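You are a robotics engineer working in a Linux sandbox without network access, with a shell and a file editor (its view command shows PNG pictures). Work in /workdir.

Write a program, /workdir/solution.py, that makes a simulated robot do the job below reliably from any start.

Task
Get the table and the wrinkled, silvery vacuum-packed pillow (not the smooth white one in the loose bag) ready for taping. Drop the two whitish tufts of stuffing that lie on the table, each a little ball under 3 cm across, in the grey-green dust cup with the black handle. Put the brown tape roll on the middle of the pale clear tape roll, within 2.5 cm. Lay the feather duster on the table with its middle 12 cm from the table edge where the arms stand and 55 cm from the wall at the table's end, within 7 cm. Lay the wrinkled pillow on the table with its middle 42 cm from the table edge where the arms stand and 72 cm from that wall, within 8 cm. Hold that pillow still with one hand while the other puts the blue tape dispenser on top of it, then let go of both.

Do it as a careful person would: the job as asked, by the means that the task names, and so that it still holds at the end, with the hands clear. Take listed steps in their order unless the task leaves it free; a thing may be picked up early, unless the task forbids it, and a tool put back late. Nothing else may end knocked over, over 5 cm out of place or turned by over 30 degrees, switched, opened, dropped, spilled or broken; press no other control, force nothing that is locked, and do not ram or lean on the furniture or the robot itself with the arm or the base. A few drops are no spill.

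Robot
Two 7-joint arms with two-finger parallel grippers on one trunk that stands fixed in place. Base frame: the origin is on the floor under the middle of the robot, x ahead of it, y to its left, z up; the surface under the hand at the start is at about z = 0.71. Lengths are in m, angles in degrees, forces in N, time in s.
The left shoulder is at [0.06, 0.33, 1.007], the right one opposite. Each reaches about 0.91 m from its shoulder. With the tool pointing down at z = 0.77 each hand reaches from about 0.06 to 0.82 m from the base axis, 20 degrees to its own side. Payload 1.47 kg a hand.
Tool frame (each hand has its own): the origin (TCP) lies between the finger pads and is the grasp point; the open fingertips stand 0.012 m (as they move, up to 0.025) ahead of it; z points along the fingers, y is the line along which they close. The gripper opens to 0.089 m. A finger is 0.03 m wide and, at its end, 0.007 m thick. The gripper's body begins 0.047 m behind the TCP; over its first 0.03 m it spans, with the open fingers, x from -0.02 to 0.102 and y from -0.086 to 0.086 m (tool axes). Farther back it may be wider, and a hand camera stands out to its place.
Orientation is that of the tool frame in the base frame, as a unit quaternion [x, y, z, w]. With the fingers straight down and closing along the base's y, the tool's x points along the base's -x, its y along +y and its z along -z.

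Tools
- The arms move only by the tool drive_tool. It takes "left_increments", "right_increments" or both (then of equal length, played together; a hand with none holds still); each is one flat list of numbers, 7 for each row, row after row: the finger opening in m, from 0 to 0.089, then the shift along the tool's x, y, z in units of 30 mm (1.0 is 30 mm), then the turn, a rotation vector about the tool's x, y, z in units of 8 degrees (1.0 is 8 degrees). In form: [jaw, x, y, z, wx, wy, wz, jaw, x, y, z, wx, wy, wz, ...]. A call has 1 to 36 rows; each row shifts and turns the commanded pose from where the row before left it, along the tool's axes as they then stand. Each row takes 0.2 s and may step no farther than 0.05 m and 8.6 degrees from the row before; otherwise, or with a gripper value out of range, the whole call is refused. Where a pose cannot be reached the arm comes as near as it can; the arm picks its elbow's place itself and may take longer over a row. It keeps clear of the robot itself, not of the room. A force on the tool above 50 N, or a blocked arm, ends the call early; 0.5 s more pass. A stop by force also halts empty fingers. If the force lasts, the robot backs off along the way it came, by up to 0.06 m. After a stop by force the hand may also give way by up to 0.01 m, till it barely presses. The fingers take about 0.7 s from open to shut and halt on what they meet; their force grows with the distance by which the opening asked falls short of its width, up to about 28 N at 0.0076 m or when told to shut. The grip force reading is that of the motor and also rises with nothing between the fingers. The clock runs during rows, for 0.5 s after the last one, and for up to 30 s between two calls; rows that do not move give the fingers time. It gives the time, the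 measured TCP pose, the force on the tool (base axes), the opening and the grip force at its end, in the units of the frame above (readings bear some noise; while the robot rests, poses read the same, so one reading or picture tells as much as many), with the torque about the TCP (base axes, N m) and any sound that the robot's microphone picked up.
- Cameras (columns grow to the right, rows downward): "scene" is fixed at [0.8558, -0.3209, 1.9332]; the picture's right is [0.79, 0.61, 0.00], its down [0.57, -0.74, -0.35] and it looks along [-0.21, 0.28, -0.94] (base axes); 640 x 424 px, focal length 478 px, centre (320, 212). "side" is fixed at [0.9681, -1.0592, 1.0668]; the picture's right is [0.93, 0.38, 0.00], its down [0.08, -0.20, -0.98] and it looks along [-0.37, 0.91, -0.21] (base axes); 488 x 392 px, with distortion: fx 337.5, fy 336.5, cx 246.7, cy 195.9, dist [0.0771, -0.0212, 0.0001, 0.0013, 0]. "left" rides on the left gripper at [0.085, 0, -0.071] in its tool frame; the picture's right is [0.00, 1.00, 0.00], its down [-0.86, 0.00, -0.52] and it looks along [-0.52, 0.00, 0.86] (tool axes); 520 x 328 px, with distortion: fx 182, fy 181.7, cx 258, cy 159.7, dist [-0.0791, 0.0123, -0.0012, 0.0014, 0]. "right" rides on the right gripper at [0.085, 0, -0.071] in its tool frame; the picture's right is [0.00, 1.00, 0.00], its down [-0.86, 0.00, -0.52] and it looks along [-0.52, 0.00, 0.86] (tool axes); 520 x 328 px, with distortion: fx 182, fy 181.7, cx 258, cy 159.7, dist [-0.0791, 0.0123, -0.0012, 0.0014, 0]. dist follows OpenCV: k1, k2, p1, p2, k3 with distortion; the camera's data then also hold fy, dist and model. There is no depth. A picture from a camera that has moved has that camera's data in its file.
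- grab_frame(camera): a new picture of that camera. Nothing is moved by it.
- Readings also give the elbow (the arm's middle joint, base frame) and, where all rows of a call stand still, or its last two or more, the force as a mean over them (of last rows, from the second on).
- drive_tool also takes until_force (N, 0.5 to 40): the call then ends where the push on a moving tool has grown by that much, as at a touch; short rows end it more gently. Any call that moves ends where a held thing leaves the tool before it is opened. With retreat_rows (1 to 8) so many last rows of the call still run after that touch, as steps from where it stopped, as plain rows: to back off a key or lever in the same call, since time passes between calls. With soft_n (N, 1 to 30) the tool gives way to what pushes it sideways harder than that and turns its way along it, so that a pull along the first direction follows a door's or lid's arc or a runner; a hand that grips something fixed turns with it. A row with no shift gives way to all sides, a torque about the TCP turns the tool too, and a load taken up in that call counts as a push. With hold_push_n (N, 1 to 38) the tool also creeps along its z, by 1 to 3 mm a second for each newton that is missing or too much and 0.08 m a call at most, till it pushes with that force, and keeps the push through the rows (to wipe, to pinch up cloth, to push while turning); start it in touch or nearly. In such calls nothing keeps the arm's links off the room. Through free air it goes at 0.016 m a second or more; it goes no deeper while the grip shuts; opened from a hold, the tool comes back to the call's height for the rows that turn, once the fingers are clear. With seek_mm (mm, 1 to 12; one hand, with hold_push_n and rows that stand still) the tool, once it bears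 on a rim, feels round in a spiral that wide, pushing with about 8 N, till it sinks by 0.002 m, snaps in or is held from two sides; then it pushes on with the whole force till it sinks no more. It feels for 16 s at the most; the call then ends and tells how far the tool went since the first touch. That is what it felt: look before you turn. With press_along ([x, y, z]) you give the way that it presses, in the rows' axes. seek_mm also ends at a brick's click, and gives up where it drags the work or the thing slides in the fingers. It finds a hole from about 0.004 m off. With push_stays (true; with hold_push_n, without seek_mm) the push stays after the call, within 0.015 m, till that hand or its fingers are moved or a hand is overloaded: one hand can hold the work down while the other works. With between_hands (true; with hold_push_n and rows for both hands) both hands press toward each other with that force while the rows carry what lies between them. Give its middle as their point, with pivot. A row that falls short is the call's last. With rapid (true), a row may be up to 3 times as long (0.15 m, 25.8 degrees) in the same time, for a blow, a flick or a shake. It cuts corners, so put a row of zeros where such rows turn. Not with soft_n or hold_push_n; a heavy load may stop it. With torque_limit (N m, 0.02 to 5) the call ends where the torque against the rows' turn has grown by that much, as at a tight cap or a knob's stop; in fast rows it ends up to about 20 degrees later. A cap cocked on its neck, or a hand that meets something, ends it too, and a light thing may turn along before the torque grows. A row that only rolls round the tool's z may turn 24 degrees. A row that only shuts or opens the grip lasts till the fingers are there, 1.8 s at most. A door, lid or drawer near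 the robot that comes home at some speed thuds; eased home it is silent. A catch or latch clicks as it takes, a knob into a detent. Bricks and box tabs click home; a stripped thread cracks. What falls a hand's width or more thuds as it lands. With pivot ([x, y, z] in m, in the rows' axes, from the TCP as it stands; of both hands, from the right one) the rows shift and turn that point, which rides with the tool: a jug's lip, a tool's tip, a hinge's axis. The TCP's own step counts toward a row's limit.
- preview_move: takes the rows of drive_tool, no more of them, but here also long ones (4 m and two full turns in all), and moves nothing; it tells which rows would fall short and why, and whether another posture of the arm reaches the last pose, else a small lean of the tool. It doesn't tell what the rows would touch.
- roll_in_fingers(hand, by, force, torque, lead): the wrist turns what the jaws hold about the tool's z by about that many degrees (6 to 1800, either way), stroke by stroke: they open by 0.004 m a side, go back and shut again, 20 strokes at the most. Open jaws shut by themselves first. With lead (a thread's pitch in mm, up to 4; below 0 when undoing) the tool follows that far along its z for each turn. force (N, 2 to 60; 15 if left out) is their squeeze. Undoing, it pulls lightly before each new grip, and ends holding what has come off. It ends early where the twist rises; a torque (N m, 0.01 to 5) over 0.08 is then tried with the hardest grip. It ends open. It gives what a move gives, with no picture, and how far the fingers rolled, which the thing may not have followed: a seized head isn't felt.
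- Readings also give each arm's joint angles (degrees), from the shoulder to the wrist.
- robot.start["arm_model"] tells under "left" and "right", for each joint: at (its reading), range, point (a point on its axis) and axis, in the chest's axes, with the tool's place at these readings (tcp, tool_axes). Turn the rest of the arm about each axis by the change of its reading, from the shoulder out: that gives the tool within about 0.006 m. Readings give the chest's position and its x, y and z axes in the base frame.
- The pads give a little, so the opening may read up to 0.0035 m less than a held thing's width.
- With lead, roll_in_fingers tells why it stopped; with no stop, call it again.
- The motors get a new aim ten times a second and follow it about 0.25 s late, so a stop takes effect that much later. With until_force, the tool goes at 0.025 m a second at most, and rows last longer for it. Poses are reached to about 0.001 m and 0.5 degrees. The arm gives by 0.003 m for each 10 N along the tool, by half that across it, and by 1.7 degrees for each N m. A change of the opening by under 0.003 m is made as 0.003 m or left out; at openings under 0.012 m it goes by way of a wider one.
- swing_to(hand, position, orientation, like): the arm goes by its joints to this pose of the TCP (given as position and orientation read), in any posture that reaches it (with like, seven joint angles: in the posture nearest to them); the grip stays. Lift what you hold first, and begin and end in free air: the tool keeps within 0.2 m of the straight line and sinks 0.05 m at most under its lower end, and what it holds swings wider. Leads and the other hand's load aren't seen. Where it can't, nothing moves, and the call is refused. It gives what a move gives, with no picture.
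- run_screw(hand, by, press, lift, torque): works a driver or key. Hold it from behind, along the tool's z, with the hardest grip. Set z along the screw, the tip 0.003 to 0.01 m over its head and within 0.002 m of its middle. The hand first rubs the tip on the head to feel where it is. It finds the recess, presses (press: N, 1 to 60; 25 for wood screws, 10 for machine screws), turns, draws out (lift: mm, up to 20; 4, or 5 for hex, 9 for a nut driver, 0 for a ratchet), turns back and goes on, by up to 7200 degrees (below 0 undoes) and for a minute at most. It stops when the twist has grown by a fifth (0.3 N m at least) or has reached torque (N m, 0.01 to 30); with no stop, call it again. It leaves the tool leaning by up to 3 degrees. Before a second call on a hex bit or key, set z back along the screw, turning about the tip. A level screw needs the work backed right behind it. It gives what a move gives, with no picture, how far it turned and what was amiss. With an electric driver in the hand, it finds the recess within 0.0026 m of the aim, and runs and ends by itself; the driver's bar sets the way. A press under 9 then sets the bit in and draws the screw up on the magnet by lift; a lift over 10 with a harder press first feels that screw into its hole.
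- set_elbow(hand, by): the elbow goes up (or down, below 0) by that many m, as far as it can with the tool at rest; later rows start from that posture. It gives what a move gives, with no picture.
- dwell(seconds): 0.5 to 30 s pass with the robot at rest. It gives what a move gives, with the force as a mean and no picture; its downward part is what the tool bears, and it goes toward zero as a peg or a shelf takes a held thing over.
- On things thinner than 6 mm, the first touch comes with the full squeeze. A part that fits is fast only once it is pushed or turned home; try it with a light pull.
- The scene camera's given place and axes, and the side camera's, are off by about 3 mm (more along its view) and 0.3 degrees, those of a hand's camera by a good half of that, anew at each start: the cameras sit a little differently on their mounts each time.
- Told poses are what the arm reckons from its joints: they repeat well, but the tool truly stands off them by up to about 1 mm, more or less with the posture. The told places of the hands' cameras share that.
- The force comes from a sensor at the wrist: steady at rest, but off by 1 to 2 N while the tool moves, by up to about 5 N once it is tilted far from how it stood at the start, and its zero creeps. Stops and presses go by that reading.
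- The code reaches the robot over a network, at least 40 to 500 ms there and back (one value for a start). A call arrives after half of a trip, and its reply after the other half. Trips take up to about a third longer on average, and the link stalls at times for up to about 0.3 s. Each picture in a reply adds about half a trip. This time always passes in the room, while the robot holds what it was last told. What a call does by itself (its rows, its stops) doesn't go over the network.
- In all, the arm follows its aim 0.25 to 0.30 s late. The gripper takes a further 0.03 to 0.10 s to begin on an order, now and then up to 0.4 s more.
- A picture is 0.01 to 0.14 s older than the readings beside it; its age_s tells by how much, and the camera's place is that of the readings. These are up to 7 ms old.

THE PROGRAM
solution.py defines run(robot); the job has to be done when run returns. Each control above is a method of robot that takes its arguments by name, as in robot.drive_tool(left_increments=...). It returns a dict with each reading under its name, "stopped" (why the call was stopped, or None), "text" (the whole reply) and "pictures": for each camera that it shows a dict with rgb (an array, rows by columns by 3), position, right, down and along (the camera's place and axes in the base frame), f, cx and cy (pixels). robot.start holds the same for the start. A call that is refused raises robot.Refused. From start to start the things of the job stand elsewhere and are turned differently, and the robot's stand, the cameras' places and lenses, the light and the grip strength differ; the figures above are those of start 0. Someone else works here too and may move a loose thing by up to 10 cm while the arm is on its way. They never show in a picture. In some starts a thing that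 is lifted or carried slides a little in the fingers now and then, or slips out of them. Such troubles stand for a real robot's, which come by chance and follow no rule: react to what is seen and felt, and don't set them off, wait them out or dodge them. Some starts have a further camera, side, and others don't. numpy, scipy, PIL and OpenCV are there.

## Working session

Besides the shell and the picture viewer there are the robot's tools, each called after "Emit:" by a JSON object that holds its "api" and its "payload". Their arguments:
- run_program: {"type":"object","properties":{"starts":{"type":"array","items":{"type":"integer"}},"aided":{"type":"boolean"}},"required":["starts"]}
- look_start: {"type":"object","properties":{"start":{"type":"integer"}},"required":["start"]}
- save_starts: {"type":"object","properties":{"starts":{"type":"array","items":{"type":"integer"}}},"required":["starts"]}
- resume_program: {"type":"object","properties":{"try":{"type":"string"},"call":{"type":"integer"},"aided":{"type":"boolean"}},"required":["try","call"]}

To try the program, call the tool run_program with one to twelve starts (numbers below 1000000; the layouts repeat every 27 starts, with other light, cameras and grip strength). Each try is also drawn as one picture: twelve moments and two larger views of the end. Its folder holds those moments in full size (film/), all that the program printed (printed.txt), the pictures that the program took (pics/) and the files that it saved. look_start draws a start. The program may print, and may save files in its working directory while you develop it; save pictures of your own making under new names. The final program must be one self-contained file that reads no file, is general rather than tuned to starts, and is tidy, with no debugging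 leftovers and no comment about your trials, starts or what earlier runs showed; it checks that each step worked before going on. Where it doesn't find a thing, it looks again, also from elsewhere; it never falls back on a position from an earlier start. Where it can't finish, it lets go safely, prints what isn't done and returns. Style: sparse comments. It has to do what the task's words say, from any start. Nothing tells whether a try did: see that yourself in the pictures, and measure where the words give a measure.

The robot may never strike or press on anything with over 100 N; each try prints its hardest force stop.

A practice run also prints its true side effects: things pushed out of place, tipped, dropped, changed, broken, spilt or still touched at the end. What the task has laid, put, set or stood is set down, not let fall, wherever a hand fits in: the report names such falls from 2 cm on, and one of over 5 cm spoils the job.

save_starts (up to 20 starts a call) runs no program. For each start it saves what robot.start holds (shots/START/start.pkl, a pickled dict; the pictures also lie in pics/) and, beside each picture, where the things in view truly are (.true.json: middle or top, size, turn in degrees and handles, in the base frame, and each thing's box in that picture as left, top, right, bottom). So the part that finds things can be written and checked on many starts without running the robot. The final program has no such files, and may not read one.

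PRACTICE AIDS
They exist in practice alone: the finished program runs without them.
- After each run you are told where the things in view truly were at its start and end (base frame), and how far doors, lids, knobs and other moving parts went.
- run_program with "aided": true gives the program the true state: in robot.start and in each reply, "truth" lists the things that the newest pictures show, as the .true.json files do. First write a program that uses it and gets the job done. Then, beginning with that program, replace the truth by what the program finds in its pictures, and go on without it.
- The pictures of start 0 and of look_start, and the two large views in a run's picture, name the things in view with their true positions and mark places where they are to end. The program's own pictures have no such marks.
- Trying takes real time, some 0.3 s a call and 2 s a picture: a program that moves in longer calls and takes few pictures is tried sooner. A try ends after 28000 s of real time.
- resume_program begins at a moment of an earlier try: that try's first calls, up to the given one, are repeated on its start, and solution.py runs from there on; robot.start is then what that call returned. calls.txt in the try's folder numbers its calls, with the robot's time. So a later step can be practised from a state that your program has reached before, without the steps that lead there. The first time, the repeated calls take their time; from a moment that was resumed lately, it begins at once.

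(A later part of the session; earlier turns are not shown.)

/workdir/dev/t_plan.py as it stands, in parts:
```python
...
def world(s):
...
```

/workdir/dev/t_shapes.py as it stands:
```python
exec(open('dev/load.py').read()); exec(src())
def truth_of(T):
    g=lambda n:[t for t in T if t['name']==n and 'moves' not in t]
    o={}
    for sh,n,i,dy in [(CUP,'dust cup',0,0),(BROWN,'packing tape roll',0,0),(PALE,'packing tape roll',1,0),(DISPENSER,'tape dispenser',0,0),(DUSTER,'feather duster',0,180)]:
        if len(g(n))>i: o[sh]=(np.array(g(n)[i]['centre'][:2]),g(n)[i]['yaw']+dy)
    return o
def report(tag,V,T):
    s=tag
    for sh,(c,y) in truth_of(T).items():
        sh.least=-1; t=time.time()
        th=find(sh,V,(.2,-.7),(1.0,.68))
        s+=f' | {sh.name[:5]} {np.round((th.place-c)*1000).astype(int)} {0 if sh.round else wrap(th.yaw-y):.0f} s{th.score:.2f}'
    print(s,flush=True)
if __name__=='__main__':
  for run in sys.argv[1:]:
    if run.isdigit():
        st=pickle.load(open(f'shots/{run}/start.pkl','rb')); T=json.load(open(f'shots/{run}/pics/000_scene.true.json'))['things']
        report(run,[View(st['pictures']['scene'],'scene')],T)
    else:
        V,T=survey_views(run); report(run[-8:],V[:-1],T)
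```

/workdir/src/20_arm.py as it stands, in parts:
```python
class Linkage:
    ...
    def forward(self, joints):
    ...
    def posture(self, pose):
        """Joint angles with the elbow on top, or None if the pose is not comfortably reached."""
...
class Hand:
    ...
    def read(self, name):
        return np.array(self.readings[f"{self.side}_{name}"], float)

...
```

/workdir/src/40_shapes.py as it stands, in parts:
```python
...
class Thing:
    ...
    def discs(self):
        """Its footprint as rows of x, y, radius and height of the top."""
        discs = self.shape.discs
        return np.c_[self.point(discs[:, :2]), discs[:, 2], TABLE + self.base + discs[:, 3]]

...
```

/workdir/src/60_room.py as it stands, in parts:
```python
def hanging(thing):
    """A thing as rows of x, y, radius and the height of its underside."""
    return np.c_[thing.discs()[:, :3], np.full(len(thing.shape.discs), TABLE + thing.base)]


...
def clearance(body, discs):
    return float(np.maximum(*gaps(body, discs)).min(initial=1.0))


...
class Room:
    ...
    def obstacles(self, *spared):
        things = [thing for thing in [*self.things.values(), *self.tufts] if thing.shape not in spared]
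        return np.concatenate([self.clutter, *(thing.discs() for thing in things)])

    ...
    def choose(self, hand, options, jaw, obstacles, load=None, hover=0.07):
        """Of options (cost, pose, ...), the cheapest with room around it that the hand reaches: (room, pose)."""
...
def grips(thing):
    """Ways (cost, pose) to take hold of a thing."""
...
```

```bash
cd /workdir; cat src/80_steps.py; cat dev/build.sh dev/trace.py dev/sub.py dev/load.py dev/pic.py dev/t_plan.py
```

```text
class Job(Worker):
    """The steps of the task; each raises Failed unless it has seen that it worked."""

    def __init__(self, robot):
        super().__init__(robot)
        self.tufts_left, self.missed = 2, []

    def spot_tuft(self, views, place, reach):
        views = [view.without(self.room.things.values()) for view in views]
        spots = find_tufts(views, self.room.table, place - reach - 0.02, place + reach + 0.02, 4)
        spots = [spot for spot in spots if spot.score > TUFT.least and distance(spot.place, place) < reach
                 and sum(distance(spot.place, miss) < 0.01 for miss in self.missed) < 2]
        return max(spots, key=lambda spot: spot.score + 0.3 * (distance(spot.place, place) < 0.02), default=None)

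    def pick_tuft(self, hand, tuft):
        """Takes a close look at a likely spot and picks the tuft up if there is one."""
        hand.jaw = TUFT.jaw
        for _ in range(4):
            pose = self.room.choose(hand, grips(tuft), TUFT.jaw, self.grip_obstacles(tuft))[1]
            if pose is None:
                return False
            # Seen from right above, a tuft is clear of the lamps' reflections.
            self.travel(hand, self.room.lookout(hand, pose, 0.09, 0.075 - pose[4] / 700))
            self.observe(hand)
            seen = self.spot_tuft([self.view], tuft.place, 0.12)
            if not seen:
                return False
            self.room.tufts = [other for other in self.room.tufts if distance(other.place, seen.place) > 0.02]
            if distance(seen.place, tuft.place) < 0.02:
                pose[:2] = seen.place
                self.travel(hand, raised(pose, 0.04))
                try:
                    self.take(hand, seen, pose)
                    return True
                except Missed:
                    self.missed.append(seen.place)
            tuft = seen
        return False

    def drop_tuft(self, hand):
        cup = self.known(CUP)
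        for _ in range(4):
            # The open half of the cup is split by its handle.
            options = [(abs(turn) / 3000 + abs(lean) / 1000, [*cup.point((u, -0.047)), TABLE + 0.116, cup.yaw + side + turn, lean])
                       for u in (-0.04, 0.04) for side in (0, 180) for turn in (0, -20, 20) for lean in (0, -8, 8)]
            pose = self.room.choose(hand, options, 0.03, self.room.obstacles(CUP, TUFT))[1]
            if pose is None:
                raise Failed("the dust cup's opening is out of reach")
            self.travel(hand, raised(pose, 0.08))
            seen = self.observe(hand, CUP)
            if seen and distance(seen.place, cup.place) < 0.02 and abs(wrap(seen.yaw - cup.yaw)) < 12:
                pose = Load(cup, pose).pose(seen.place, seen.yaw, 0)
                hand.move(raised(pose, 0.08), raised(pose, 0.045), step=0.02)
                if not hand.lower(pose[2], 3):
                    hand.rest()
                    hand.load = None
                    hand.set_jaw(0.032)
                    self.tufts_left -= 1
                    return hand.move(raised(pose, 0.08), step=0.015)
                hand.move(raised(pose, 0.08), step=0.015)
            cup = seen or self.locate(CUP)
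        raise Failed("the fingers do not get into the dust cup")

    def drop_tufts(self):
        hand = self.use(self.right)
        for again in range(3):
            while self.tufts_left and self.room.tufts:
                try:
                    if self.pick_tuft(hand, self.room.tufts.pop(0)):
                        self.drop_tuft(hand)
                except Slipped as slip:
                    hand.move(raised(hand.pose, max(0.9 - hand.pose[2], 0)))
                    self.room.tufts.insert(0, Thing(TUFT, slip.thing.place))
            if not self.tufts_left:
                self.room.tufts = []
                return
            spots = [(x + 0.04 * again, y + 0.05 * again) for k, x in enumerate((0.26, 0.46, 0.66))
                     for y in (-0.56, -0.36, -0.16, 0.04)[::(-1) ** k]]
            self.note_tufts([self.look_over(hand, spot, 0.92).without(self.room.things.values()) for spot in spots])
        raise Failed("a tuft was not found")

    def stacked(self):
        brown, pale = self.locate(BROWN), self.known(PALE)
        return brown.base > 0.02 and distance(brown.place, pale.place) < 0.015

    def stack_rolls(self):
        hand = self.left
        if self.known(BROWN).base > 0.02 and self.stacked():
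            return
        self.known(PALE)
        self.pick(hand, BROWN)
        for standoff in (0.05, 0.05, 0.1, 0.1, 0.14):
            pale, load = self.room.things[PALE], hand.load
            turn = load.turn + hand.pose[3]
            options = [(abs(by) / 12000, load.pose(pale.place, turn + by, PALE.top)) for by in range(-180, 180, 15)]
            pose = self.room.choose(hand, options, BROWN.jaw, self.room.obstacles(PALE), load)[1]
            if pose is None:
                raise Failed("there is no room over the pale roll")
            self.travel(hand, self.room.lookout(hand, pose, 0.025, standoff))
            seen = self.observe(hand, PALE)
            if seen and distance(seen.place, pale.place) < 0.02:
                pose = hand.load.pose(seen.place, pose[3] + hand.load.turn, PALE.top)
                self.travel(hand, raised(pose, 0.025))
                self.put(hand, pose)
                if not self.stacked():
                    raise Failed("the brown roll is not on the middle of the pale one")
                return
        self.set_aside(hand)
        self.locate(PALE)
        raise Failed("the pale roll was not seen")

    def pillow_track(self, obstacles, reach):
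        """The best place for the pillow near its goal, the room on its way there, and the discs that it sweeps."""
        pillow, goal = self.room.things[PILLOW], self.room.table.spot(*PILLOW_GOAL)
        rated = []
        for shift in offsets(reach, 0.01):
            stages = [Thing(PILLOW, place, pillow.yaw) for place in np.linspace(pillow.place, goal + shift, 6)[1:]]
            room = min(clearance(hanging(stage), obstacles) for stage in stages)
            rated.append((np.hypot(*shift) + 3 * max(0.025 - room, 0), room, stages))
        _, room, stages = min(rated, key=lambda entry: entry[0])
        return stages[-1].place, room, np.concatenate([stage.discs() for stage in stages])

    def duster_places(self, reach):
        """Ways (cost, duster) to lie near its goal, wholly on the table and clear of the pillow's place."""
        table = self.room.table
        pillow = self.pillow_track(self.room.obstacles(PILLOW, DUSTER, DISPENSER), 0.05)[2] if PILLOW in self.room.things else np.zeros((0, 4))
        for shift, yaw in itertools.product(offsets(reach, 0.0125), range(0, 360, 10)):
            duster = Thing(DUSTER, table.spot(*DUSTER_GOAL) + shift, yaw)
            discs = hanging(duster)
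            if (table.from_edge(discs) - discs[:, 2]).min() > 0.005 and clearance(discs, pillow) > 0.02:
                yield np.hypot(*shift) + abs(heading(yaw) @ table.outward) / 100, duster

    def clear_the_way(self):
        """Moves the dispenser aside if it stands where the duster or the pillow has to go."""
        things, hand = self.room.things, self.left
        if DISPENSER not in things or PILLOW not in things or things[DISPENSER].base > 0.02:
            return
        others = self.room.obstacles(DUSTER, PILLOW)
        places = sorted(self.duster_places(0.026), key=lambda place: place[0])
        duster_fits = any(clearance(hanging(duster), others) > 0.03 for _, duster in places)
        discs = things[DISPENSER].discs()
        if (duster_fits or self.lies_right(DUSTER)) and self.pillow_track(discs, 0.021)[1] > 0.02:
            return
        keep_out = np.concatenate([self.pillow_track(self.room.obstacles(PILLOW, DUSTER, DISPENSER), 0.05)[2],
                                   *(duster.discs() for _, duster in places[:4])])
        self.pick(hand, DISPENSER)
        self.set_aside(hand, keep_out)

    def lies_right(self, shape):
        goal, within = {DUSTER: (DUSTER_GOAL, 0.058), PILLOW: (PILLOW_GOAL, 0.062)}[shape]
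        thing = self.room.things.get(shape)
        return bool(thing) and thing.base < 0.02 and distance(thing.place, self.room.table.spot(*goal)) < within

    def lay_duster(self):
        hand = self.left
        if self.lies_right(DUSTER):
            return
        self.clear_the_way()
        self.pick(hand, DUSTER)
        self.observe(hand)
        for _ in range(3):
            load = hand.load
            options = [(cost, load.pose(duster.place, duster.yaw, 0)) for cost, duster in self.duster_places(0.051)]
            pose = self.room.choose(hand, options, DUSTER.jaw, self.room.obstacles(), load)[1]
            if pose is None:
                break
            duster = load.thing(pose)
            self.travel(hand, raised(pose, 0.09))
            self.observe(hand)
            pose = hand.load.pose(duster.place, duster.yaw, 0)
            if clearance(hand_body(pose, DUSTER.jaw, hand.load), self.room.obstacles()) > 0.003:
                self.put(hand, pose)
                self.locate(DUSTER)
                if not self.lies_right(DUSTER):
                    raise Failed("the feather duster is off its place")
                return
        raise Failed("there is no room for the feather duster")

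    def press_pillow(self, hand, pose, force):
        """Comes down on the pillow from above and presses it with about that force."""
        self.travel(hand, raised(pose, 0.06))
        hand.move(raised(pose, 0.025), step=0.02)
        hand.rest()
        free = hand.upward_force
        if not hand.lower(pose[2] - 0.025, 2):
            raise Failed("the fingers did not meet the pillow")
        for _ in range(12):
            if hand.upward_force > free + force:
                break
            hand.drive([raised(hand.pose, -0.0012)] * 3)

    def pillow_poses(self, spots, jaw):
        return [(cost + lean / 1500 + abs(turn) / 6000,
                 [*spot, tool_height(0.062, lean) - 0.026 + fingertip(jaw), self.right.linkage.azimuth(spot) + turn, lean])
                for cost, spot in spots for turn in (0, -20, 20) for lean in (0, 12, 24, 36)]

    def lay_pillow(self):
        hand, jaw = self.right, 0.08
        for _ in range(5):
            pillow = self.locate_pillow()
            self.clear_the_way()
            place = self.pillow_track(self.room.obstacles(PILLOW), 0.05)[0]
            if distance(pillow.place, place) < 0.02 and self.lies_right(PILLOW):
                return
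            # Drawn by a point ahead of its middle, the pillow follows without turning.
            pull = place - pillow.place
            spots = [(abs(ahead - 0.04) / 3, pillow.place + ahead * pull / np.linalg.norm(pull)) for ahead in (0.02, 0.04, 0.06)]
            options = [option for option in self.pillow_poses(spots, jaw)
                       if self.room.reaches(hand, np.add(option[1], [*pull, 0, 0, 0]))]
            pose = self.room.choose(self.use(hand), options, jaw, self.room.obstacles(PILLOW))[1]
            if pose is None:
                raise Failed("the wrinkled pillow is out of reach")
            hand.jaw = jaw
            self.press_pillow(hand, pose, 5)
            hand.drive(between(hand.pose, hand.pose + [*pull, 0, 0, 0], 0.012))
            pillow.place = place
            hand.move(raised(hand.pose, 0.08), step=0.02)
        if not self.lies_right(PILLOW):
            raise Failed("the wrinkled pillow is off its place")

    def on_pillow(self):
        dispenser, pillow = self.locate(DISPENSER), self.room.things[PILLOW]
        along, across = np.abs(turned(dispenser.place - pillow.place, -pillow.yaw))
        return dispenser.base > 0.02 and along < 0.17 and across < 0.07

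    def load_pillow(self):
        holder, hand = self.right, self.left
        if self.known(DISPENSER).base > 0.02 and self.on_pillow():
            return
        pillow = self.room.things.get(PILLOW) or self.locate_pillow()
        self.pick(hand, DISPENSER)
        self.observe(hand)
        spots = [(abs(u + 0.16), pillow.point((u, 0))) for u in (-0.15, -0.16, -0.17)]
        pose = self.room.choose(holder, self.pillow_poses(spots, 0.03), 0.03, self.room.obstacles(PILLOW))[1]
        if pose is None:
            raise Failed("the wrinkled pillow is out of reach")
        holder.jaw = 0.03
        self.press_pillow(holder, pose, 5)
        holder.set_jaw(0.0)
        load = hand.load
        options = [(abs(by) / 12000 + np.hypot(u - 0.03, v), load.pose(pillow.point((u, v)), hand.pose[3] + load.turn + by, 0.061))
                   for by in range(-180, 180, 15) for u in (0.03, 0.06) for v in (0, 0.02)]
        obstacles = np.r_[self.room.obstacles(PILLOW), [[*holder.pose[:2], 0.085, 2.0]]]
        pose = self.room.choose(hand, options, DISPENSER.jaw, obstacles, load)[1]
        if pose is None:
            raise Failed("there is no room over the pillow")
        self.travel(hand, raised(pose, 0.028))
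        self.put(hand, pose)
        holder.set_jaw(0.03)
        holder.move(raised(holder.pose, 0.02), step=0.004)
        self.park(holder)
        if not self.on_pillow():
            raise Failed("the tape dispenser is not on the pillow")

    def attempt(self, step, tries=4):
        """Runs a step until it has worked; returns the last trouble, or None."""
        trouble = None
        for _ in range(tries):
            try:
                if trouble:
                    self.recover(trouble)
                step()
                return None
            except (Failed, self.robot.Refused) as error:
                print(f"{step.__name__}: {error}")
                trouble = error
        return trouble


def run(robot):
    job = Job(robot)
    job.survey()
    for step in (job.drop_tufts, job.stack_rolls, job.lay_duster, job.lay_pillow, job.load_pillow):
        trouble = job.attempt(step)
        if trouble:
            print(f"Not done: {step.__name__} ({trouble})")
    for hand in job.hands:
        job.park(hand)
#!/bin/sh
# usage: dev/build.sh [extra files appended]
cd /workdir && cat src/*.py "$@" > solution.py && python3 -c "import ast;ast.parse(open('solution.py').read())" && wc -l solution.py


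# ---- dev tracing ----
import json as _json, time as _time, traceback as _tb
_L = open('log.txt', 'w'); _S = {'depth': 0, 'R': None, 'truth': {}, 'n': 0, 'shots': []}
def _f(x):
    if isinstance(x, Thing):
        s = f"<{x.shape.name.split()[-1] if x.shape not in (BROWN, PALE) else x.shape.name.split()[0]} {x.place[0]:.3f},{x.place[1]:.3f} y{x.yaw:.0f} b{x.base:.3f} s{x.score:.2f}"
        T = _S['truth'].get(x.shape)
        if T:
            t = min(T, key=lambda t: distance(t['centre'], x.place))
            s += f" e{distance(t['centre'], x.place) * 1000:.0f}"
        return s + '>'
    if isinstance(x, Shape): return x.name
    if isinstance(x, Hand): return x.side[0].upper()
    if isinstance(x, np.ndarray) and x.size < 8: return '[' + ' '.join(f'{v:.3f}' if abs(v) < 2 else f'{v:.0f}' for v in x.ravel()) + ']'
    if isinstance(x, (list, tuple)) and len(x) < 9: return '(' + ' '.join(map(_f, x)) + ')'
    if isinstance(x, (float, np.floating)): return f'{x:.3f}'
    if isinstance(x, (int, bool, str, type(None), np.bool_, Exception)): return str(x)
    return '.'
def _log(s):
    _L.write(f"{_S['R']['time']:6.1f} #{_S['n']} " + ' ' * _S['depth'] + s + '\n'); _L.flush()
def _wrap(cls, name, enter=False):
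    fn = getattr(cls, name)
    def w(self, *a, **k):
        args = ' '.join(map(_f, ([self] if cls is Hand else []) + list(a)))
        if enter: _log(f'> {name} {args}')
        _S['depth'] += 1
        try: r = fn(self, *a, **k)
        except Exception as e:
            _S['depth'] -= 1; _log(f'! {name} {args}: {type(e).__name__} {e}'); raise
        _S['depth'] -= 1
        extra = f' z{self.pose[2]:.4f} F{self.upward_force:.1f} w{self.width:.4f}' if cls is Hand else ''
        if name == 'observe' and a[0].load: extra = ' held ' + _f(a[0].load.thing(a[0].pose))
        if not enter or r is not None: _log(f'{name} {"" if enter else args} -> {_f(r)}{extra}')
        return r
    w.__name__ = name
    setattr(cls, name, w)
for _n in 'lower set_jaw'.split(): _wrap(Hand, _n)
for _n in 'observe locate locate_pillow grip_pose'.split(): _wrap(Worker, _n)
for _n in 'pick take put set_aside recover'.split(): _wrap(Worker, _n, True)
for _n in 'spot_tuft'.split(): _wrap(Job, _n)
for _n in 'drop_tufts pick_tuft drop_tuft stack_rolls lay_duster lay_pillow load_pillow press_pillow'.split(): _wrap(Job, _n, True)
def _truth(T):
    g = lambda n: [t for t in T if t['name'] == n and 'moves' not in t]
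    for sh, n in [(CUP, 'dust cup'), (BROWN, 'packing tape roll'), (PALE, 'packing tape roll'), (DISPENSER, 'tape dispenser'), (DUSTER, 'feather duster'), (PILLOW, 'vacuum-packed pillow'), (TUFT, 'stuffing tuft')]:
        _S['truth'][sh] = g(n)
class _Proxy:
    def __init__(self, robot): self._r = robot; self.start = robot.start; self.Refused = robot.Refused
    def __getattr__(self, name):
        fn = getattr(self._r, name)
        def call(**k):
            try: r = fn(**k)
            except self.Refused as e:
                _log(f'REFUSED {name} {e}'); raise
            finally: _S['n'] += 1
            if name == 'grab_frame':
                if r.get('truth'): _truth(r['truth'])
                _S['shots'].append({'n': _S['n'], 'cam': k['camera'], 'truth': r.get('truth'), **{q: v for q, v in _S['R'].items() if q.startswith(('left_', 'right_'))}})
            elif r.get('stopped') and not ('until_force' in k and 'as much as' in r['stopped']): _log(f'STOP {name} {r["stopped"][:150]}')
            if r.get('sound') or 'hear' in r.get('text', '') or 'thud' in r.get('text', ''): _log('SOUND ' + str(r.get('sound') or [l for l in r['text'].split('\n') if 'hear' in l or 'thud' in l]))
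            return r
        return call
_init, _survey, _run = Worker.__init__, Worker.survey, run
def _init2(self, robot):
    _init(self, robot); _S['R'] = self.left.readings; _S['job'] = self
def _survey2(self):
    _survey(self)
    _S['truth'] = {}; _truth([t for s in _S['shots'] for t in s['truth'] or []])
    _log('survey ' + ' '.join(map(_f, self.room.things.values())) + ' goals ' + _f(self.room.table.spot(.12, .55)) + _f(self.room.table.spot(.42, .72)))
    _log('tufts ' + _f(self.room.tufts))
Worker.__init__, Worker.survey = _init2, _survey2
def run(robot):
    t0 = _time.process_time()
    try: _run(_Proxy(robot))
    except Exception:
        _log(_tb.format_exc()); raise
    finally:
        _log(f'cpu {_time.process_time() - t0:.0f}')
        _json.dump({'truth': robot.start.get('truth'), 'shots': _S['shots']}, open('log.json', 'w'))
def sub(f,*pairs):
    f='/workdir/src/'+f if '/' not in f else f
    s=open(f).read()
    for a,b in zip(pairs[::2],pairs[1::2]):
        assert s.count(a)==1,(f,a,s.count(a)); s=s.replace(a,b)
    open(f,'w').write(s)
def swap(f,start,end,new):
    f='/workdir/src/'+f if '/' not in f else f
    s=open(f).read(); a=s.index(start); b=s.index(end,a) if end else len(s)
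    open(f,'w').write(s[:a]+new+s[b:])
import sys,glob,json,pickle,time; sys.path.insert(0,'/workdir/dev')
from montage import *
from vis import loadpic
def src(*ns):
    return '\n'.join(open(f).read() for f in sorted(glob.glob('/workdir/src/*.py')) if not ns or int(f.split('/')[-1][:2]) in ns)
def survey_views(run):
    log=json.load(open(run+'/log.json'))
    fs=[f for f in sorted(glob.glob(run+'/pics/*.png')) if '/000_' not in f]
    out=[]
    for f,s in zip(fs,log['shots']):
        v=View(loadpic(f),s['cam']); v.cam=s['cam']; v.file=f; v.state=s
        for side in ('left','right'):
            R=Rotation.from_quat(s[side+'_orientation']).as_matrix()
            for q in gripper_parts(s[side+'_gripper_width']): v.hide(np.array(s[side+'_position'])+q@R.T)
        out.append(v)
    return out,log['truth']
SURVEYS=['runs/009_start1','runs/009_start5']+sorted(glob.glob('/workdir/runs/010_*'))
def rundir(r): return r if '/' in r else sorted(glob.glob(f'/workdir/runs/*{r}'))[-1]
def shot_file(run,n):
    run=rundir(run); log=json.load(open(run+'/log.json')); fs=[f for f in sorted(glob.glob(run+'/pics/*.png'),key=lambda f:int(f.split('/')[-1].split('_')[0])) if '/000_' not in f]
    k=max(i for i,s in enumerate(log['shots']) if s['n']<=n); return fs[k],log['shots'][k]
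def shot(run,n):
    f,s=shot_file(run,n); v=View(loadpic(f),s['cam']); v.state=s; v.file=f
    for side in ('left','right'):
        R=Rotation.from_quat(s[side+'_orientation']).as_matrix()
        for q in gripper_parts(s[side+'_gripper_width']): v.hide(np.array(s[side+'_position'])+q@R.T)
    return v
def shots(run,a,b):
    return [shot(run,s['n']) for s in json.load(open(rundir(run)+'/log.json'))['shots'] if a<=s['n']<=b]
# usage: pic.py RUNSUFFIX scale cols callnumbers...
exec(open('/workdir/dev/load.py').read())
sc=float(sys.argv[2]); ns=sys.argv[4:]
montage([cv2.resize(cv2.imread(shot_file(sys.argv[1],int(n))[0]),None,fx=sc,fy=sc,interpolation=cv2.INTER_CUBIC) for n in ns],int(sys.argv[3]),'/workdir/view/a.png',ns)
exec(open('dev/t_shapes.py').read().split("if __name__")[0])
import os
if not os.path.exists('dev/clutter.npy'):
    V=shots('011_start2',0,49); T=json.load(open('runs/011_start2/log.json'))['truth']
    W=[v.without([Thing(sh,c,y) for sh,(c,y) in truth_of(T).items()]+[Thing(PILLOW,(.82,.041),100)]) for v in V]
    np.save('dev/clutter.npy',find_clutter(W,Table(W))-[0,.7,0,0])
CL=np.load('dev/clutter.npy')
class Fake: pass
def world(s):
    st=pickle.load(open(f'shots/{s}/start.pkl','rb')); T=[]
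    for f in sorted(glob.glob(f'shots/{s}/pics/*.true.json')):
        t=json.load(open(f))['things']
        if len(t)>len(T): T=t
    r=Fake(); r.start=st; job=Job(r)
    wall=[t for t in T if t['name']=='packing table'][0]['centre'][1]+.807
    tb=Table.__new__(Table); tb.outward,tb.edge,tb.wallward,tb.wall=np.array([1.,0]),.182,np.array([0,1.]),wall
    th={sh:Thing(sh,c,y) for sh,(c,y) in truth_of(T).items()}; th[PILLOW]=Thing(PILLOW,(.825,wall-.659),100)
    job.room=Room(tb,CL+[0,wall,0,0],th)
    return job,[Thing(TUFT,t['centre'][:2]) for t in T if t['name']=='stuffing tuft'],wall
if __name__=='__main__':
  for s in range(27):
    job,tufts,wall=world(s); room=job.room; th=room.things; L,R=job.left,job.right; o=f'{s:2} w{wall:.2f} '
    def ch(tag,hand,opts,jaw,obs,load=None):
        global o
        r,p=room.choose(hand,opts,jaw,obs,load); o+=f'{tag} {r*1000:3.0f}'+(f'/{p[4]:<3.0f}' if p is not None else '/-- '); return p
    if len(th)<6: print(s,'incomplete'); continue
    for t in tufts: ch(' t',R,grips(t),.05,room.obstacles())
    cup=th[CUP]; ch(' cup',R,[(abs(turn)/3000+abs(lean)/1000,[*cup.point((u,-.047)),TABLE+.116,cup.yaw+side+turn,lean]) for u in(-.04,.04) for side in(0,180) for turn in(0,-20,20) for lean in(0,-8,8)],.03,room.obstacles(CUP))
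    p=ch(' brown',L,grips(th[BROWN]),BROWN.jaw,room.obstacles(BROWN)); ld=Load(th.pop(BROWN),p)
    ch(' stack',L,[(0,ld.pose(th[PALE].place,y,.048)) for y in range(0,360,15)],BROWN.jaw,room.obstacles(PALE),ld)
    th[BROWN]=Thing(BROWN,th[PALE].place,0,.048)
    ch(' disp',L,grips(th[DISPENSER]),DISPENSER.jaw,room.obstacles(DISPENSER))
    moved=[]
    def pick(hand,shape):
        pose=job.grip_pose(hand,th[shape]); hand.load=Load(th.pop(shape),pose); hand.aim=(pose[:3],tool_axes(*pose[3:]))
    def aside(hand,keep):
        global o
        p=job.free_pose(hand,keep); th[DISPENSER]=hand.load.thing(p); o+=f' ASIDE{np.round(th[DISPENSER].place-[0,wall],2)}'; hand.load=None
    job.pick,job.set_aside=pick,aside
    job.clear_the_way()
    p=ch(' duster',L,grips(th[DUSTER]),DUSTER.jaw,room.obstacles(DUSTER)); ld=Load(th.pop(DUSTER),p); o+=f'u{-ld.offset[0]:.2f}'
    p=ch(' lay',L,[(c,ld.pose(d.place,d.yaw,0)) for c,d in job.duster_places(.051)],DUSTER.jaw,room.obstacles(),ld)
    d=th[DUSTER]=ld.thing(p); o+=f'off{distance(d.place,room.table.spot(*DUSTER_GOAL))*1000:.0f} y{wrap(d.yaw):.0f}'
    pl,r,_=job.pillow_track(room.obstacles(PILLOW),.05); o+=f' pillow {r*1000:.0f} off{distance(pl,room.table.spot(*PILLOW_GOAL))*1000:.0f}'
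    th[PILLOW].place=pl
    ch(' disp',L,grips(th[DISPENSER]),DISPENSER.jaw,room.obstacles(DISPENSER))
    print(o,flush=True)
```

View /workdir/start0/pics/000_scene.png

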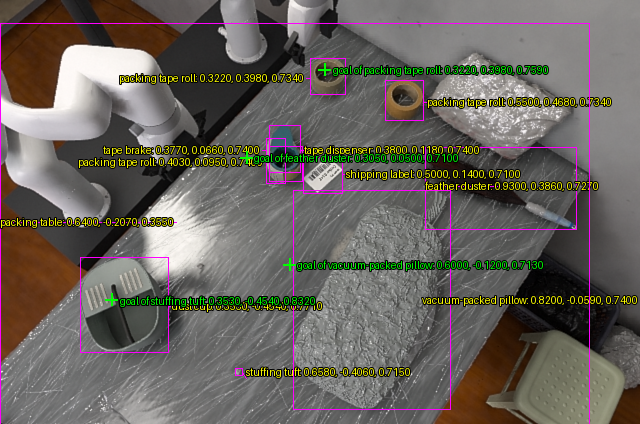

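```bash
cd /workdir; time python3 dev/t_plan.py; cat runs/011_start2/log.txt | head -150
```

```text
 0 w0.60  t  38/0   t  40/0   cup 238/0   brown  40/0   stack 105/0   disp 162/0   duster  35/28 u-0.06 lay   9/28 off40 y-80 pillow 26 off14 disp  31/0  
 1 w0.70  t 134/0   t 103/0   cup  52/0   brown  38/0   stack  73/0   disp  82/0   duster  35/28 u-0.06 lay  35/28 off0 y-90 pillow 83 off0 disp  74/0  
 2 w0.70  t 104/0   t  33/24  cup 168/0   brown  32/0   stack 112/0   disp 125/0   ASIDE[ 0.57 -0.25] duster  35/28 u-0.06 lay  73/28 off0 y-90 pillow 67 off0 disp  67/0  
 3 w0.70  t  42/0   t  77/0   cup 115/0   brown  40/0   stack  47/0   disp  73/-10 duster  35/28 u-0.06 lay  29/28 off40 y60 pillow 60 off0 disp  36/-10
 4 w0.60  t  43/0   t  64/0   cup 168/0   brown  50/0   stack 172/0   disp  36/0   duster  35/28 u-0.06 lay  54/28 off0 y-90 pillow 42 off0 disp  69/0  
 5 w0.60  t 144/0   t  41/0   cup 198/0   brown  38/0   stack 173/0   disp  31/0   ASIDE[ 0.5  -0.32] duster  35/28 u-0.06 lay  53/28 off0 y-90 pillow 26 off36 disp  36/0  
 6 w0.70  t  39/0   t  47/0   cup 105/0   brown  46/0   stack  80/0   disp 173/0   duster  35/28 u-0.06 lay  28/28 off45 y-90 pillow 54 off0 disp  31/0  
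 7 w0.65  t 182/0   t  42/0   cup 117/0   brown  38/0   stack 119/0   disp  52/0   duster  35/28 u-0.06 lay  52/28 off0 y-90 pillow 25 off20 disp  80/0  
 8 w0.60  t  68/0   t  64/0   cup 164/0   brown  25/0   stack  73/0   disp 111/0   duster  35/28 u-0.06 lay  94/28 off0 y-90 pillow 54 off0 disp  81/0  
 9 w0.65  t 137/0   t  50/0   cup 176/0   brown  58/0   stack  71/0   disp  45/0   ASIDE[ 0.5  -0.31] duster  35/28 u-0.06 lay  85/28 off0 y-90 pillow 63 off0 disp  87/0  
10 w0.60  t 161/0   t  46/0   cup 200/0   brown  76/0   stack  31/0   disp 139/0   duster  35/28 u-0.06 lay  12/28 off45 y-80 pillow 67 off0 disp  52/0  
11 w0.70  t   4/0   t 146/0   cup 253/0   brown  30/0   stack 101/0   disp  88/0   ASIDE[ 0.48 -0.32] duster  35/28 u-0.06 lay 101/28 off0 y-90 pillow 36 off0 disp  55/0  
12 w0.70  t 103/0   t  77/0   cup 204/0   brown  58/0   stack  44/0   disp 105/0   duster  35/28 u-0.06 lay  47/28 off25 y60 pillow 76 off0 disp  42/0  
13 w0.60  t  40/0   t  32/0   cup 281/0   brown  29/0   stack  73/0   disp  41/0   ASIDE[ 0.58 -0.27] duster  35/28 u-0.06 lay  32/28 off0 y-90 pillow 47 off0 disp  26/0  
14 w0.70  t  83/0   t  10/0   cup 195/0   brown  53/0   stack  70/0   disp  78/0   duster  35/28 u-0.06 lay  85/28 off0 y-90 pillow 26 off10 disp  34/0  
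15 w0.60  t 174/0   t  42/0   cup 183/0   brown  39/0   stack 102/0   disp 109/0   duster  35/28 u-0.06 lay 101/28 off0 y-90 pillow 29 off0 disp  67/0  
16 w0.70  t  68/0   t  18/0   cup 207/0   brown  34/0   stack 131/0   disp  85/0   duster  35/28 u-0.06 lay  52/28 off0 y-90 pillow 27 off20 disp  89/0  
17 w0.60  t 153/0   t  54/0   cup 155/0   brown 125/0   stack  64/0   disp -1000/--  duster  35/28 u-0.06 lay  62/28 off25 y60 pillow 73 off0 disp -1000/-- 
18 w0.60  t  30/0   t 101/0   cup 159/0   brown  46/0   stack 120/0   disp 134/0   ASIDE[ 0.47 -0.31] duster  35/28 u-0.06 lay  71/28 off0 y-90 pillow 62 off0 disp  74/0  
19 w0.60  t  98/0   t  14/0   cup 207/0   brown  69/0   stack  65/0   disp  51/0   duster  35/28 u-0.06 lay  12/28 off50 y50 pillow 49 off0 disp  44/0  
20 w0.70  t 112/0   t  35/0   cup  60/0   brown  43/0   stack  65/0   disp 120/0   duster  35/28 u-0.06 lay  16/28 off45 y-60 pillow 35 off0 disp  21/0  
21 w0.65  t 123/0   t  84/0   cup 204/0   brown  40/0   stack  31/0   disp 124/0   duster  35/28 u-0.06 lay  29/28 off18 y-70 pillow 27 off0 disp  52/0  
22 w0.70  t  58/0   t  80/0   cup 210/0   brown  78/0   stack  65/0   disp  50/0   duster  35/28 u-0.06 lay  36/28 off25 y60 pillow 89 off0 disp  50/0  
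23 w0.65  t  54/0   t 123/0   cup 192/0   brown  40/0   stack  57/0   disp  49/0   duster  35/28 u-0.06 lay  35/28 off40 y-70 pillow 26 off32 disp  49/0  
24 w0.60  t  85/0   t  42/0   cup 206/0   brown  65/0   stack 101/0   disp  31/0   ASIDE[ 0.5 -0.3] duster  35/28 u-0.06 lay  95/28 off0 y-90 pillow 41 off0 disp  46/0  
25 w0.70  t  37/0   t  68/0   cup 226/0   brown  40/0   stack  38/0   disp  86/0   duster  35/28 u-0.06 lay  36/28 off28 y60 pillow 54 off0 disp  52/0  
26 w0.60  t  31/0   t  50/0   cup 267/0   brown  40/0   stack 104/0   disp 149/0   ASIDE[ 0.46 -0.36] duster  35/28 u-0.06 lay  55/28 off0 y-90 pillow 71 off0 disp  52/0  
   1.5 #1 set_jaw R 0.020 -> 0.019 z1.0889 F0.2 w0.0195
   5.6 #3 set_jaw L 0.020 -> 0.019 z1.0513 F0.2 w0.0195
  62.9 #49 survey <cup 0.323,-0.500 y-174 b0.000 s0.74 e3> <brown 0.350,0.634 y0 b0.000 s0.90 e4> <dispenser 0.566,0.378 y-142 b0.000 s0.93 e4> <pale 0.283,0.496 y0 b0.000 s0.84 e2> <duster 0.926,0.482 y10 b0.000 s0.78 e6> <pillow 0.827,0.035 y100 b0.000 s0.11 e9> goals [0.300 0.153][0.600 -0.017]
  62.9 #49 tufts (<tuft 0.496,-0.058 y0 b0.000 s0.97 e6> <tuft 0.479,-0.632 y0 b0.000 s0.64 e456> <tuft 0.684,-0.230 y0 b0.000 s0.64 e5> <tuft 0.588,-0.680 y0 b0.000 s0.35 e466> <tuft 0.474,0.243 y0 b0.000 s0.28 e296> <tuft 0.507,-0.636 y0 b0.000 s0.27 e447>)
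  62.9 #49 > drop_tufts 
  62.9 #49  > pick_tuft R <tuft 0.496,-0.058 y0 b0.000 s0.97 e6>
  62.9 #49   grip_pose R <tuft 0.496,-0.058 y0 b0.000 s0.97 e6> -> [0.496 -0.058 0.736 75 0.000]
  75.0 #51   observe R -> None
  75.0 #51   spot_tuft (.) [0.496 -0.058] 0.120 -> None
  75.0 #51  pick_tuft  -> False
  75.0 #51  > pick_tuft R <tuft 0.479,-0.632 y0 b0.000 s0.64 e456>
  75.0 #51   ! grip_pose R <tuft 0.479,-0.632 y0 b0.000 s0.64 e456>: Failed there is no room to take the tuft
  75.0 #51  ! pick_tuft R <tuft 0.479,-0.632 y0 b0.000 s0.64 e456>: Failed there is no room to take the tuft
  75.0 #51 ! drop_tufts : Failed there is no room to take the tuft
  75.0 #51 > recover there is no room to take the tuft
  78.9 #54 > drop_tufts 
  78.9 #54  > pick_tuft R <tuft 0.684,-0.230 y0 b0.000 s0.64 e5>
  78.9 #54   grip_pose R <tuft 0.684,-0.230 y0 b0.000 s0.64 e5> -> [0.684 -0.230 0.741 60 24]
  81.8 #56   observe R -> None
  81.8 #56   spot_tuft (.) [0.684 -0.230] 0.120 -> <tuft 0.683,-0.225 y0 b0.000 s0.42 e1>
  81.8 #56   > take R <tuft 0.683,-0.225 y0 b0.000 s0.42 e1> [0.683 -0.225 0.741 60 24]
  89.4 #59    lower R 0.741 4 -> False z0.7408 F0.2 w0.0495
  91.3 #60    set_jaw R 0.000 -> 0.006 z0.7408 F4.0 w0.0056
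  92.7 #61  pick_tuft  -> True
  92.7 #61  > drop_tuft R
  99.3 #65   observe R dust cup -> <cup 0.320,-0.499 y-173 b0.000 s0.97 e4> held <tuft 0.358,-0.449 y-54 b0.165 s1.00 e11>
 104.3 #67   lower R 0.826 3 -> False z0.8260 F0.4 w0.0053
 107.5 #69   set_jaw R 0.032 -> 0.032 z0.8260 F0.7 w0.0320
 109.4 #70  > pick_tuft R <tuft 0.588,-0.680 y0 b0.000 s0.35 e335>
 109.4 #70   ! grip_pose R <tuft 0.588,-0.680 y0 b0.000 s0.35 e335>: Failed there is no room to take the tuft
 109.4 #70  ! pick_tuft R <tuft 0.588,-0.680 y0 b0.000 s0.35 e335>: Failed there is no room to take the tuft
 109.4 #70 ! drop_tufts : Failed there is no room to take the tuft
 109.4 #70 > recover there is no room to take the tuft
 111.3 #72 > drop_tufts 
 111.3 #72  > pick_tuft R <tuft 0.474,0.243 y0 b0.000 s0.28 e296>
 111.3 #72   grip_pose R <tuft 0.474,0.243 y0 b0.000 s0.28 e296> -> [0.474 0.243 0.736 105 0.000]
 118.6 #76   observe R -> None
 118.6 #76   spot_tuft (.) [0.474 0.243] 0.120 -> None
 118.6 #76  pick_tuft  -> False
 118.6 #76  > pick_tuft R <tuft 0.507,-0.636 y0 b0.000 s0.27 e282>
 118.6 #76   ! grip_pose R <tuft 0.507,-0.636 y0 b0.000 s0.27 e282>: Failed there is no room to take the tuft
 118.6 #76  ! pick_tuft R <tuft 0.507,-0.636 y0 b0.000 s0.27 e282>: Failed there is no room to take the tuft
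 118.6 #76 ! drop_tufts : Failed there is no room to take the tuft
 118.6 #76 > recover there is no room to take the tuft
 121.4 #78 > drop_tufts 
 169.9 #118  > pick_tuft R <tuft 0.498,-0.058 y0 b0.000 s0.75 e6>
 169.9 #118   grip_pose R <tuft 0.498,-0.058 y0 b0.000 s0.75 e6> -> [0.498 -0.058 0.736 75 0.000]
 173.0 #120   observe R -> None
 173.0 #120   spot_tuft (.) [0.498 -0.058] 0.120 -> None
 173.0 #120  pick_tuft  -> False
 173.0 #120  > pick_tuft R <tuft 0.297,-0.285 y0 b0.000 s0.45 e142>
 173.0 #120   grip_pose R <tuft 0.297,-0.285 y0 b0.000 s0.45 e142> -> [0.297 -0.285 0.736 75 0.000]
 177.2 #123   observe R -> None
 177.2 #123   spot_tuft (.) [0.297 -0.285] 0.120 -> None
 177.2 #123  pick_tuft  -> False
 177.2 #123  > pick_tuft R <tuft 0.197,-0.193 y0 b0.000 s0.41 e262>
 177.2 #123   ! grip_pose R <tuft 0.197,-0.193 y0 b0.000 s0.41 e262>: Failed there is no room to take the tuft
 177.2 #123  ! pick_tuft R <tuft 0.197,-0.193 y0 b0.000 s0.41 e262>: Failed there is no room to take the tuft
 177.2 #123 ! drop_tufts : Failed there is no room to take the tuft
 177.2 #123 > stack_rolls 
 177.2 #123  > pick L brown roll
 183.5 #126   grip_pose L <brown 0.350,0.634 y0 b0.000 s0.90 e4> -> [0.361 0.592 0.748 15 0.000]
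 186.8 #128   observe L brown roll -> <brown 0.351,0.632 y0 b0.000 s0.99 e1>
 186.8 #128   > take L <brown 0.351,0.632 y0 b0.000 s0.99 e1> [0.362 0.590 0.748 15 0.000]
 192.5 #130    lower L 0.748 4 -> False z0.7480 F0.2 w0.0416
 194.4 #131    set_jaw L 0.000 -> 0.018 z0.7480 F0.2 w0.0182
 199.9 #135  observe L pale roll -> <pale 0.284,0.496 y0 b0.000 s0.92 e2> held <brown 0.235,0.483 y-0 b0.073 s1.00 e1>
 201.5 #136  > put L [0.295 0.454 0.796 15 0.000]
 207.8 #140   lower L 0.782 2.500 -> True z0.7967 F0.2 w0.0182
 209.8 #141   set_jaw L 0.042 -> 0.042 z0.7967 F0.1 w0.0422
 218.9 #148   REFUSED swing_to it found no way there; nothing moved
 221.3 #151   REFUSED swing_to it found no way there; nothing moved
 223.7 #154  ! locate brown roll: Failed the left arm does not get there: out of reach
 223.7 #154 ! stack_rolls : Failed the left arm does not get there: out of reach
 223.7 #154 > recover the left arm does not get there: out of reach
 224.6 #155  REFUSED swing_to it found no way there; nothing moved
 225.7 #157 > stack_rolls 
 225.7 #157   REFUSED swing_to it found no way there; nothing moved
 236.3 #167  ! locate brown roll: Failed the left arm does not get there: out of reach
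 236.3 #167 ! stack_rolls : Failed the left arm does not get there: out of reach
 236.3 #167 > recover the left arm does not get there: out of reach
 238.1 #169 > stack_rolls 
 247.7 #177  ! locate brown roll: Failed the left arm does not get there: out of reach
 247.7 #177 ! stack_rolls : Failed the left arm does not get there: out of reach
 247.7 #177 > recover the left arm does not get there: out of reach
 248.6 #178  REFUSED swing_to it found no way there; nothing moved
 249.7 #180 > stack_rolls 
 249.7 #180   REFUSED swing_to it found no way there; nothing moved
 260.3 #190  ! locate brown roll: Failed the left arm does not get there: out of reach
 260.3 #190 ! stack_rolls : Failed the left arm does not get there: out of reach
 260.3 #190 > lay_duster 
 260.3 #190  > pick L tape dispenser
 260.3 #190   grip_pose L <dispenser 0.566,0.378 y-142 b0.000 s0.93 e4> -> [0.509 0.387 0.760 -67 0.000]
 264.6 #192   observe L tape dispenser -> <dispenser 0.568,0.378 y-140 b0.000 s0.96 e4>
 264.6 #192   > take L <dispenser 0.568,0.378 y-140 b0.000 s0.96 e4> [0.511 0.385 0.760 -65 0.000]
 270.4 #194    lower L 0.760 4 -> False z0.7600 F0.1 w0.0383
 272.3 #195    set_jaw L 0.000 -> 0.015 z0.7600 F0.2 w0.0155
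 273.7 #196  > set_aside L .
 276.8 #198   observe L -> None held <dispenser 0.564,0.418 y-94 b0.025 s1.00 e4>
 276.8 #198   > put L [0.523 0.382 0.760 -20 0.000]
 283.5 #202    lower L 0.746 2.500 -> True z0.7593 F-0.8 w0.0155
 285.2 #203    set_jaw L 0.038 -> 0.038 z0.7593 F0.0 w0.0383
 287.3 #204  > pick L feather duster
 287.3 #204   grip_pose L <duster 0.926,0.482 y10 b0.000 s0.78 e6> -> [0.759 0.452 0.744 10 20]
 290.5 #206   observe L feather duster -> <duster 0.921,0.490 y11 b0.000 s1.00 e10>
 290.5 #206   > take L <duster 0.921,0.490 y11 b0.000 s1.00 e10> [0.754 0.458 0.744 11 20]
 298.7 #209    lower L 0.744 4 -> False z0.7439 F0.0 w0.0848
 300.5 #210    set_jaw L 0.000 -> 0.053 z0.7439 F6.6 w0.0535
 301.8 #212  observe L -> None held <duster 0.921,0.490 y11 b0.022 s1.00 e15>
 310.7 #216  observe L -> None held <duster 0.300,0.153 y-90 b0.090 s1.00 e14>
 310.7 #216  > put L [0.300 0.323 0.744 -90 20]
 317.4 #220   lower L 0.730 2.500 -> True z0.7495 F5.2 w0.0413
 319.5 #221   set_jaw L 0.085 -> 0.085 z0.7495 F0.3 w0.0851
 331.6 #231  locate feather duster -> <duster 0.296,0.140 y-91 b0.000 s0.97 e3>
 331.6 #231 > lay_pillow 
 353.8 #246  locate_pillow  -> <pillow 0.828,0.044 y102 b0.000 s0.11 e9>
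 353.8 #246  > press_pillow R [0.790 0.033 0.792 26 24] 5
 367.4 #252   lower R 0.767 2 -> True z0.7886 F1.3 w0.0799
 390.5 #268  locate_pillow  -> <pillow 0.610,-0.033 y100 b0.000 s0.11 e15>
 390.5 #268 > load_pillow 
 390.5 #268  > pick L tape dispenser
 398.5 #272   grip_pose L <dispenser 0.563,0.417 y-94 b0.000 s1.00 e4> -> [0.518 0.381 0.760 -19 0.000]
 401.3 #274   observe L tape dispenser -> <dispenser 0.566,0.417 y-94 b0.000 s0.94 e3>
 401.3 #274   > take L <dispenser 0.566,0.417 y-94 b0.000 s0.94 e3> [0.521 0.381 0.760 -19 0.000]
 407.1 #276    lower L 0.760 4 -> False z0.7600 F-0.1 w0.0380
 409.0 #277    set_jaw L 0.000 -> 0.015 z0.7600 F-0.1 w0.0155
 410.3 #279  observe L -> None held <dispenser 0.566,0.420 y-94 b0.022 s1.00 e4>
 410.3 #279  > press_pillow R [0.637 -0.191 0.798 14 0.000] 5
 421.7 #285   lower R 0.773 2 -> True z0.7893 F1.5 w0.0297
 436.0 #292  set_jaw R 0.000 -> 0.002 z0.7821 F4.9 w0.0017
 440.3 #293  > put L [0.548 0.015 0.821 -79 0.000]
 446.6 #297   lower L 0.807 2.500 -> True z0.8230 F0.0 w0.0155
 448.4 #298   set_jaw L 0.038 -> 0.038 z0.8230 F0.2 w0.0380
 452.4 #300  set_jaw R 0.030 -> 0.031 z0.7821 F3.6 w0.0307
 462.5 #307  locate tape dispenser -> <dispenser 0.600,-0.002 y-151 b0.058 s0.84 e3>
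 467.5 #309 cpu 23
real	0m30.509s
user	0m30.321s
sys	0m0.188s
```

```bash
cd /workdir; cat > dev/t_a.py <<'EOF'
exec(open('dev/t_plan.py').read().split("if __name__=='__main__'")[0])
job,tufts,wall=world(17); L=job.left; k=L.linkage
print(np.degrees(k.range).round(0))
for r,z,lean in [(.20,.76,0),(.19,.76,0),(.23,.76,10),(.22,.76,10),(.14,.95,0),(.13,.95,0),(.14,.95,10),(.2,.95,10)]:
    p=np.array([k.shoulder[0]+r,k.shoulder[1],z,0,lean]); j=k.posture(p)
    print(r,z,lean,None if j is None else (np.degrees(j).round(0), np.linalg.norm(k.forward(j)[2][5]-k.forward(j)[2][1]).round(3)))
print(k.points.round(3))
for s in (11,14,19,16):
    job,tufts,wall=world(s)
    for t in tufts:
        near=sorted((round(clearance(hanging(t),th.discs()),3),th.shape.name) for th in job.room.things.values())[:2]
        print(s,t.place,near,[round(job.room.choose(job.right,grips(t),jaw,job.room.obstacles())[0],3) for jaw in (.05,.036)])
EOF
python3 dev/t_a.py; cat dev/e6.py | head -40; cat runs/012_start2/printed.txt | head -40
```

```text
[[-175.  175.]
 [-116.  118.]
 [-175.  175.]
 [  -3.  181.]
 [-175.  175.]
 [ -95.  178.]
 [-175.  175.]]
0.2 0.76 0 None
0.19 0.76 0 None
0.23 0.76 10 None
0.22 0.76 10 None
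0.14 0.95 0 (array([  0., -79.,   0., 168.,  -0.,  91.,  -0.]), np.float64(0.2))
0.13 0.95 0 (array([  0., -82.,  -0., 169.,  -0.,  93.,  -0.]), np.float64(0.197))
0.14 0.95 10 (array([ -0., -95.,  -0., 173.,  -0.,  92.,  -0.]), np.float64(0.174))
0.2 0.95 10 (array([  0., -74.,   0., 170.,  -0.,  74.,  -0.]), np.float64(0.191))
[[0.06  0.33  1.007]
 [0.06  0.33  1.007]
 [0.019 0.511 1.234]
 [0.059 0.489 1.259]
 [0.335 0.294 1.356]
 [0.335 0.294 1.356]
 [0.393 0.245 1.259]]
11 [ 0.349 -0.139] [(0.025, 'dust cup'), (0.36, 'wrinkled pillow')] [0.004, 0.004]
11 [ 0.725 -0.428] [(0.207, 'wrinkled pillow'), (0.278, 'dust cup')] [0.146, 0.148]
14 [ 0.403 -0.047] [(0.147, 'dust cup'), (0.291, 'wrinkled pillow')] [0.083, 0.085]
14 [ 0.539 -0.299] [(0.029, 'dust cup'), (0.217, 'wrinkled pillow')] [0.01, 0.01]
19 [ 0.386 -0.181] [(0.162, 'dust cup'), (0.283, 'tape dispenser')] [0.098, 0.101]
19 [ 0.429 -0.311] [(0.034, 'dust cup'), (0.294, 'wrinkled pillow')] [0.014, 0.014]
16 [ 0.408 -0.137] [(0.12, 'dust cup'), (0.302, 'wrinkled pillow')] [0.068, 0.069]
16 [ 0.311 -0.198] [(0.038, 'dust cup'), (0.408, 'wrinkled pillow')] [0.018, 0.018]


def run(robot):
    R = dict(robot.start); h = Hand(robot, 'left', R); r = Hand(robot, 'right', R)
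    r.swing(np.array([.40, -.4, 1.0, 0, 10])); h.swing(np.array([.40, .33, .95, 0, 10])); h.set_jaw(.04)
    f = open('log.txt', 'w'); seen = set()
    for az in (-45, 0, 40):
        for z in (.76, .95):
            for tw, lean in ((0, 0), (0, 10), (0, -10), (90, 0), (-90, 0), (135, 0), (135, 10), (-135, 10)):
                s = f'az{az} z{z} tw{tw} l{lean}: '
                for rad in (.14, .17, .2, .23, .26, .29):
                    p = np.array([*(h.linkage.shoulder[:2] + rad * heading(az)), z, az + tw, lean])
                    pos, ax = h.aim; rows = []
                    for q in between(h.pose, p, .2, 30):
                        g = tool_axes(*q[3:]); rows += [.04, *(ax.T @ (q[:3] - pos) / .03), *(np.degrees(Rotation.from_matrix(ax.T @ g).as_rotvec()) / 8)]; pos, ax = q[:3], g
                    t = robot.preview_move(left_increments=list(map(float, rows)))['text']
                    import re
                    key = re.sub(r'[-\d.]+', '#', t)[:120]
                    if key not in seen: seen.add(key); f.write('TEXT ' + t[:500] + '\n')
                    s += ('x' if 'short' in t and 'no row' not in t.lower() else '.') + ('' if h.linkage.posture(p) is not None else 'n') + ' '
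                f.write(s + '\n')
```

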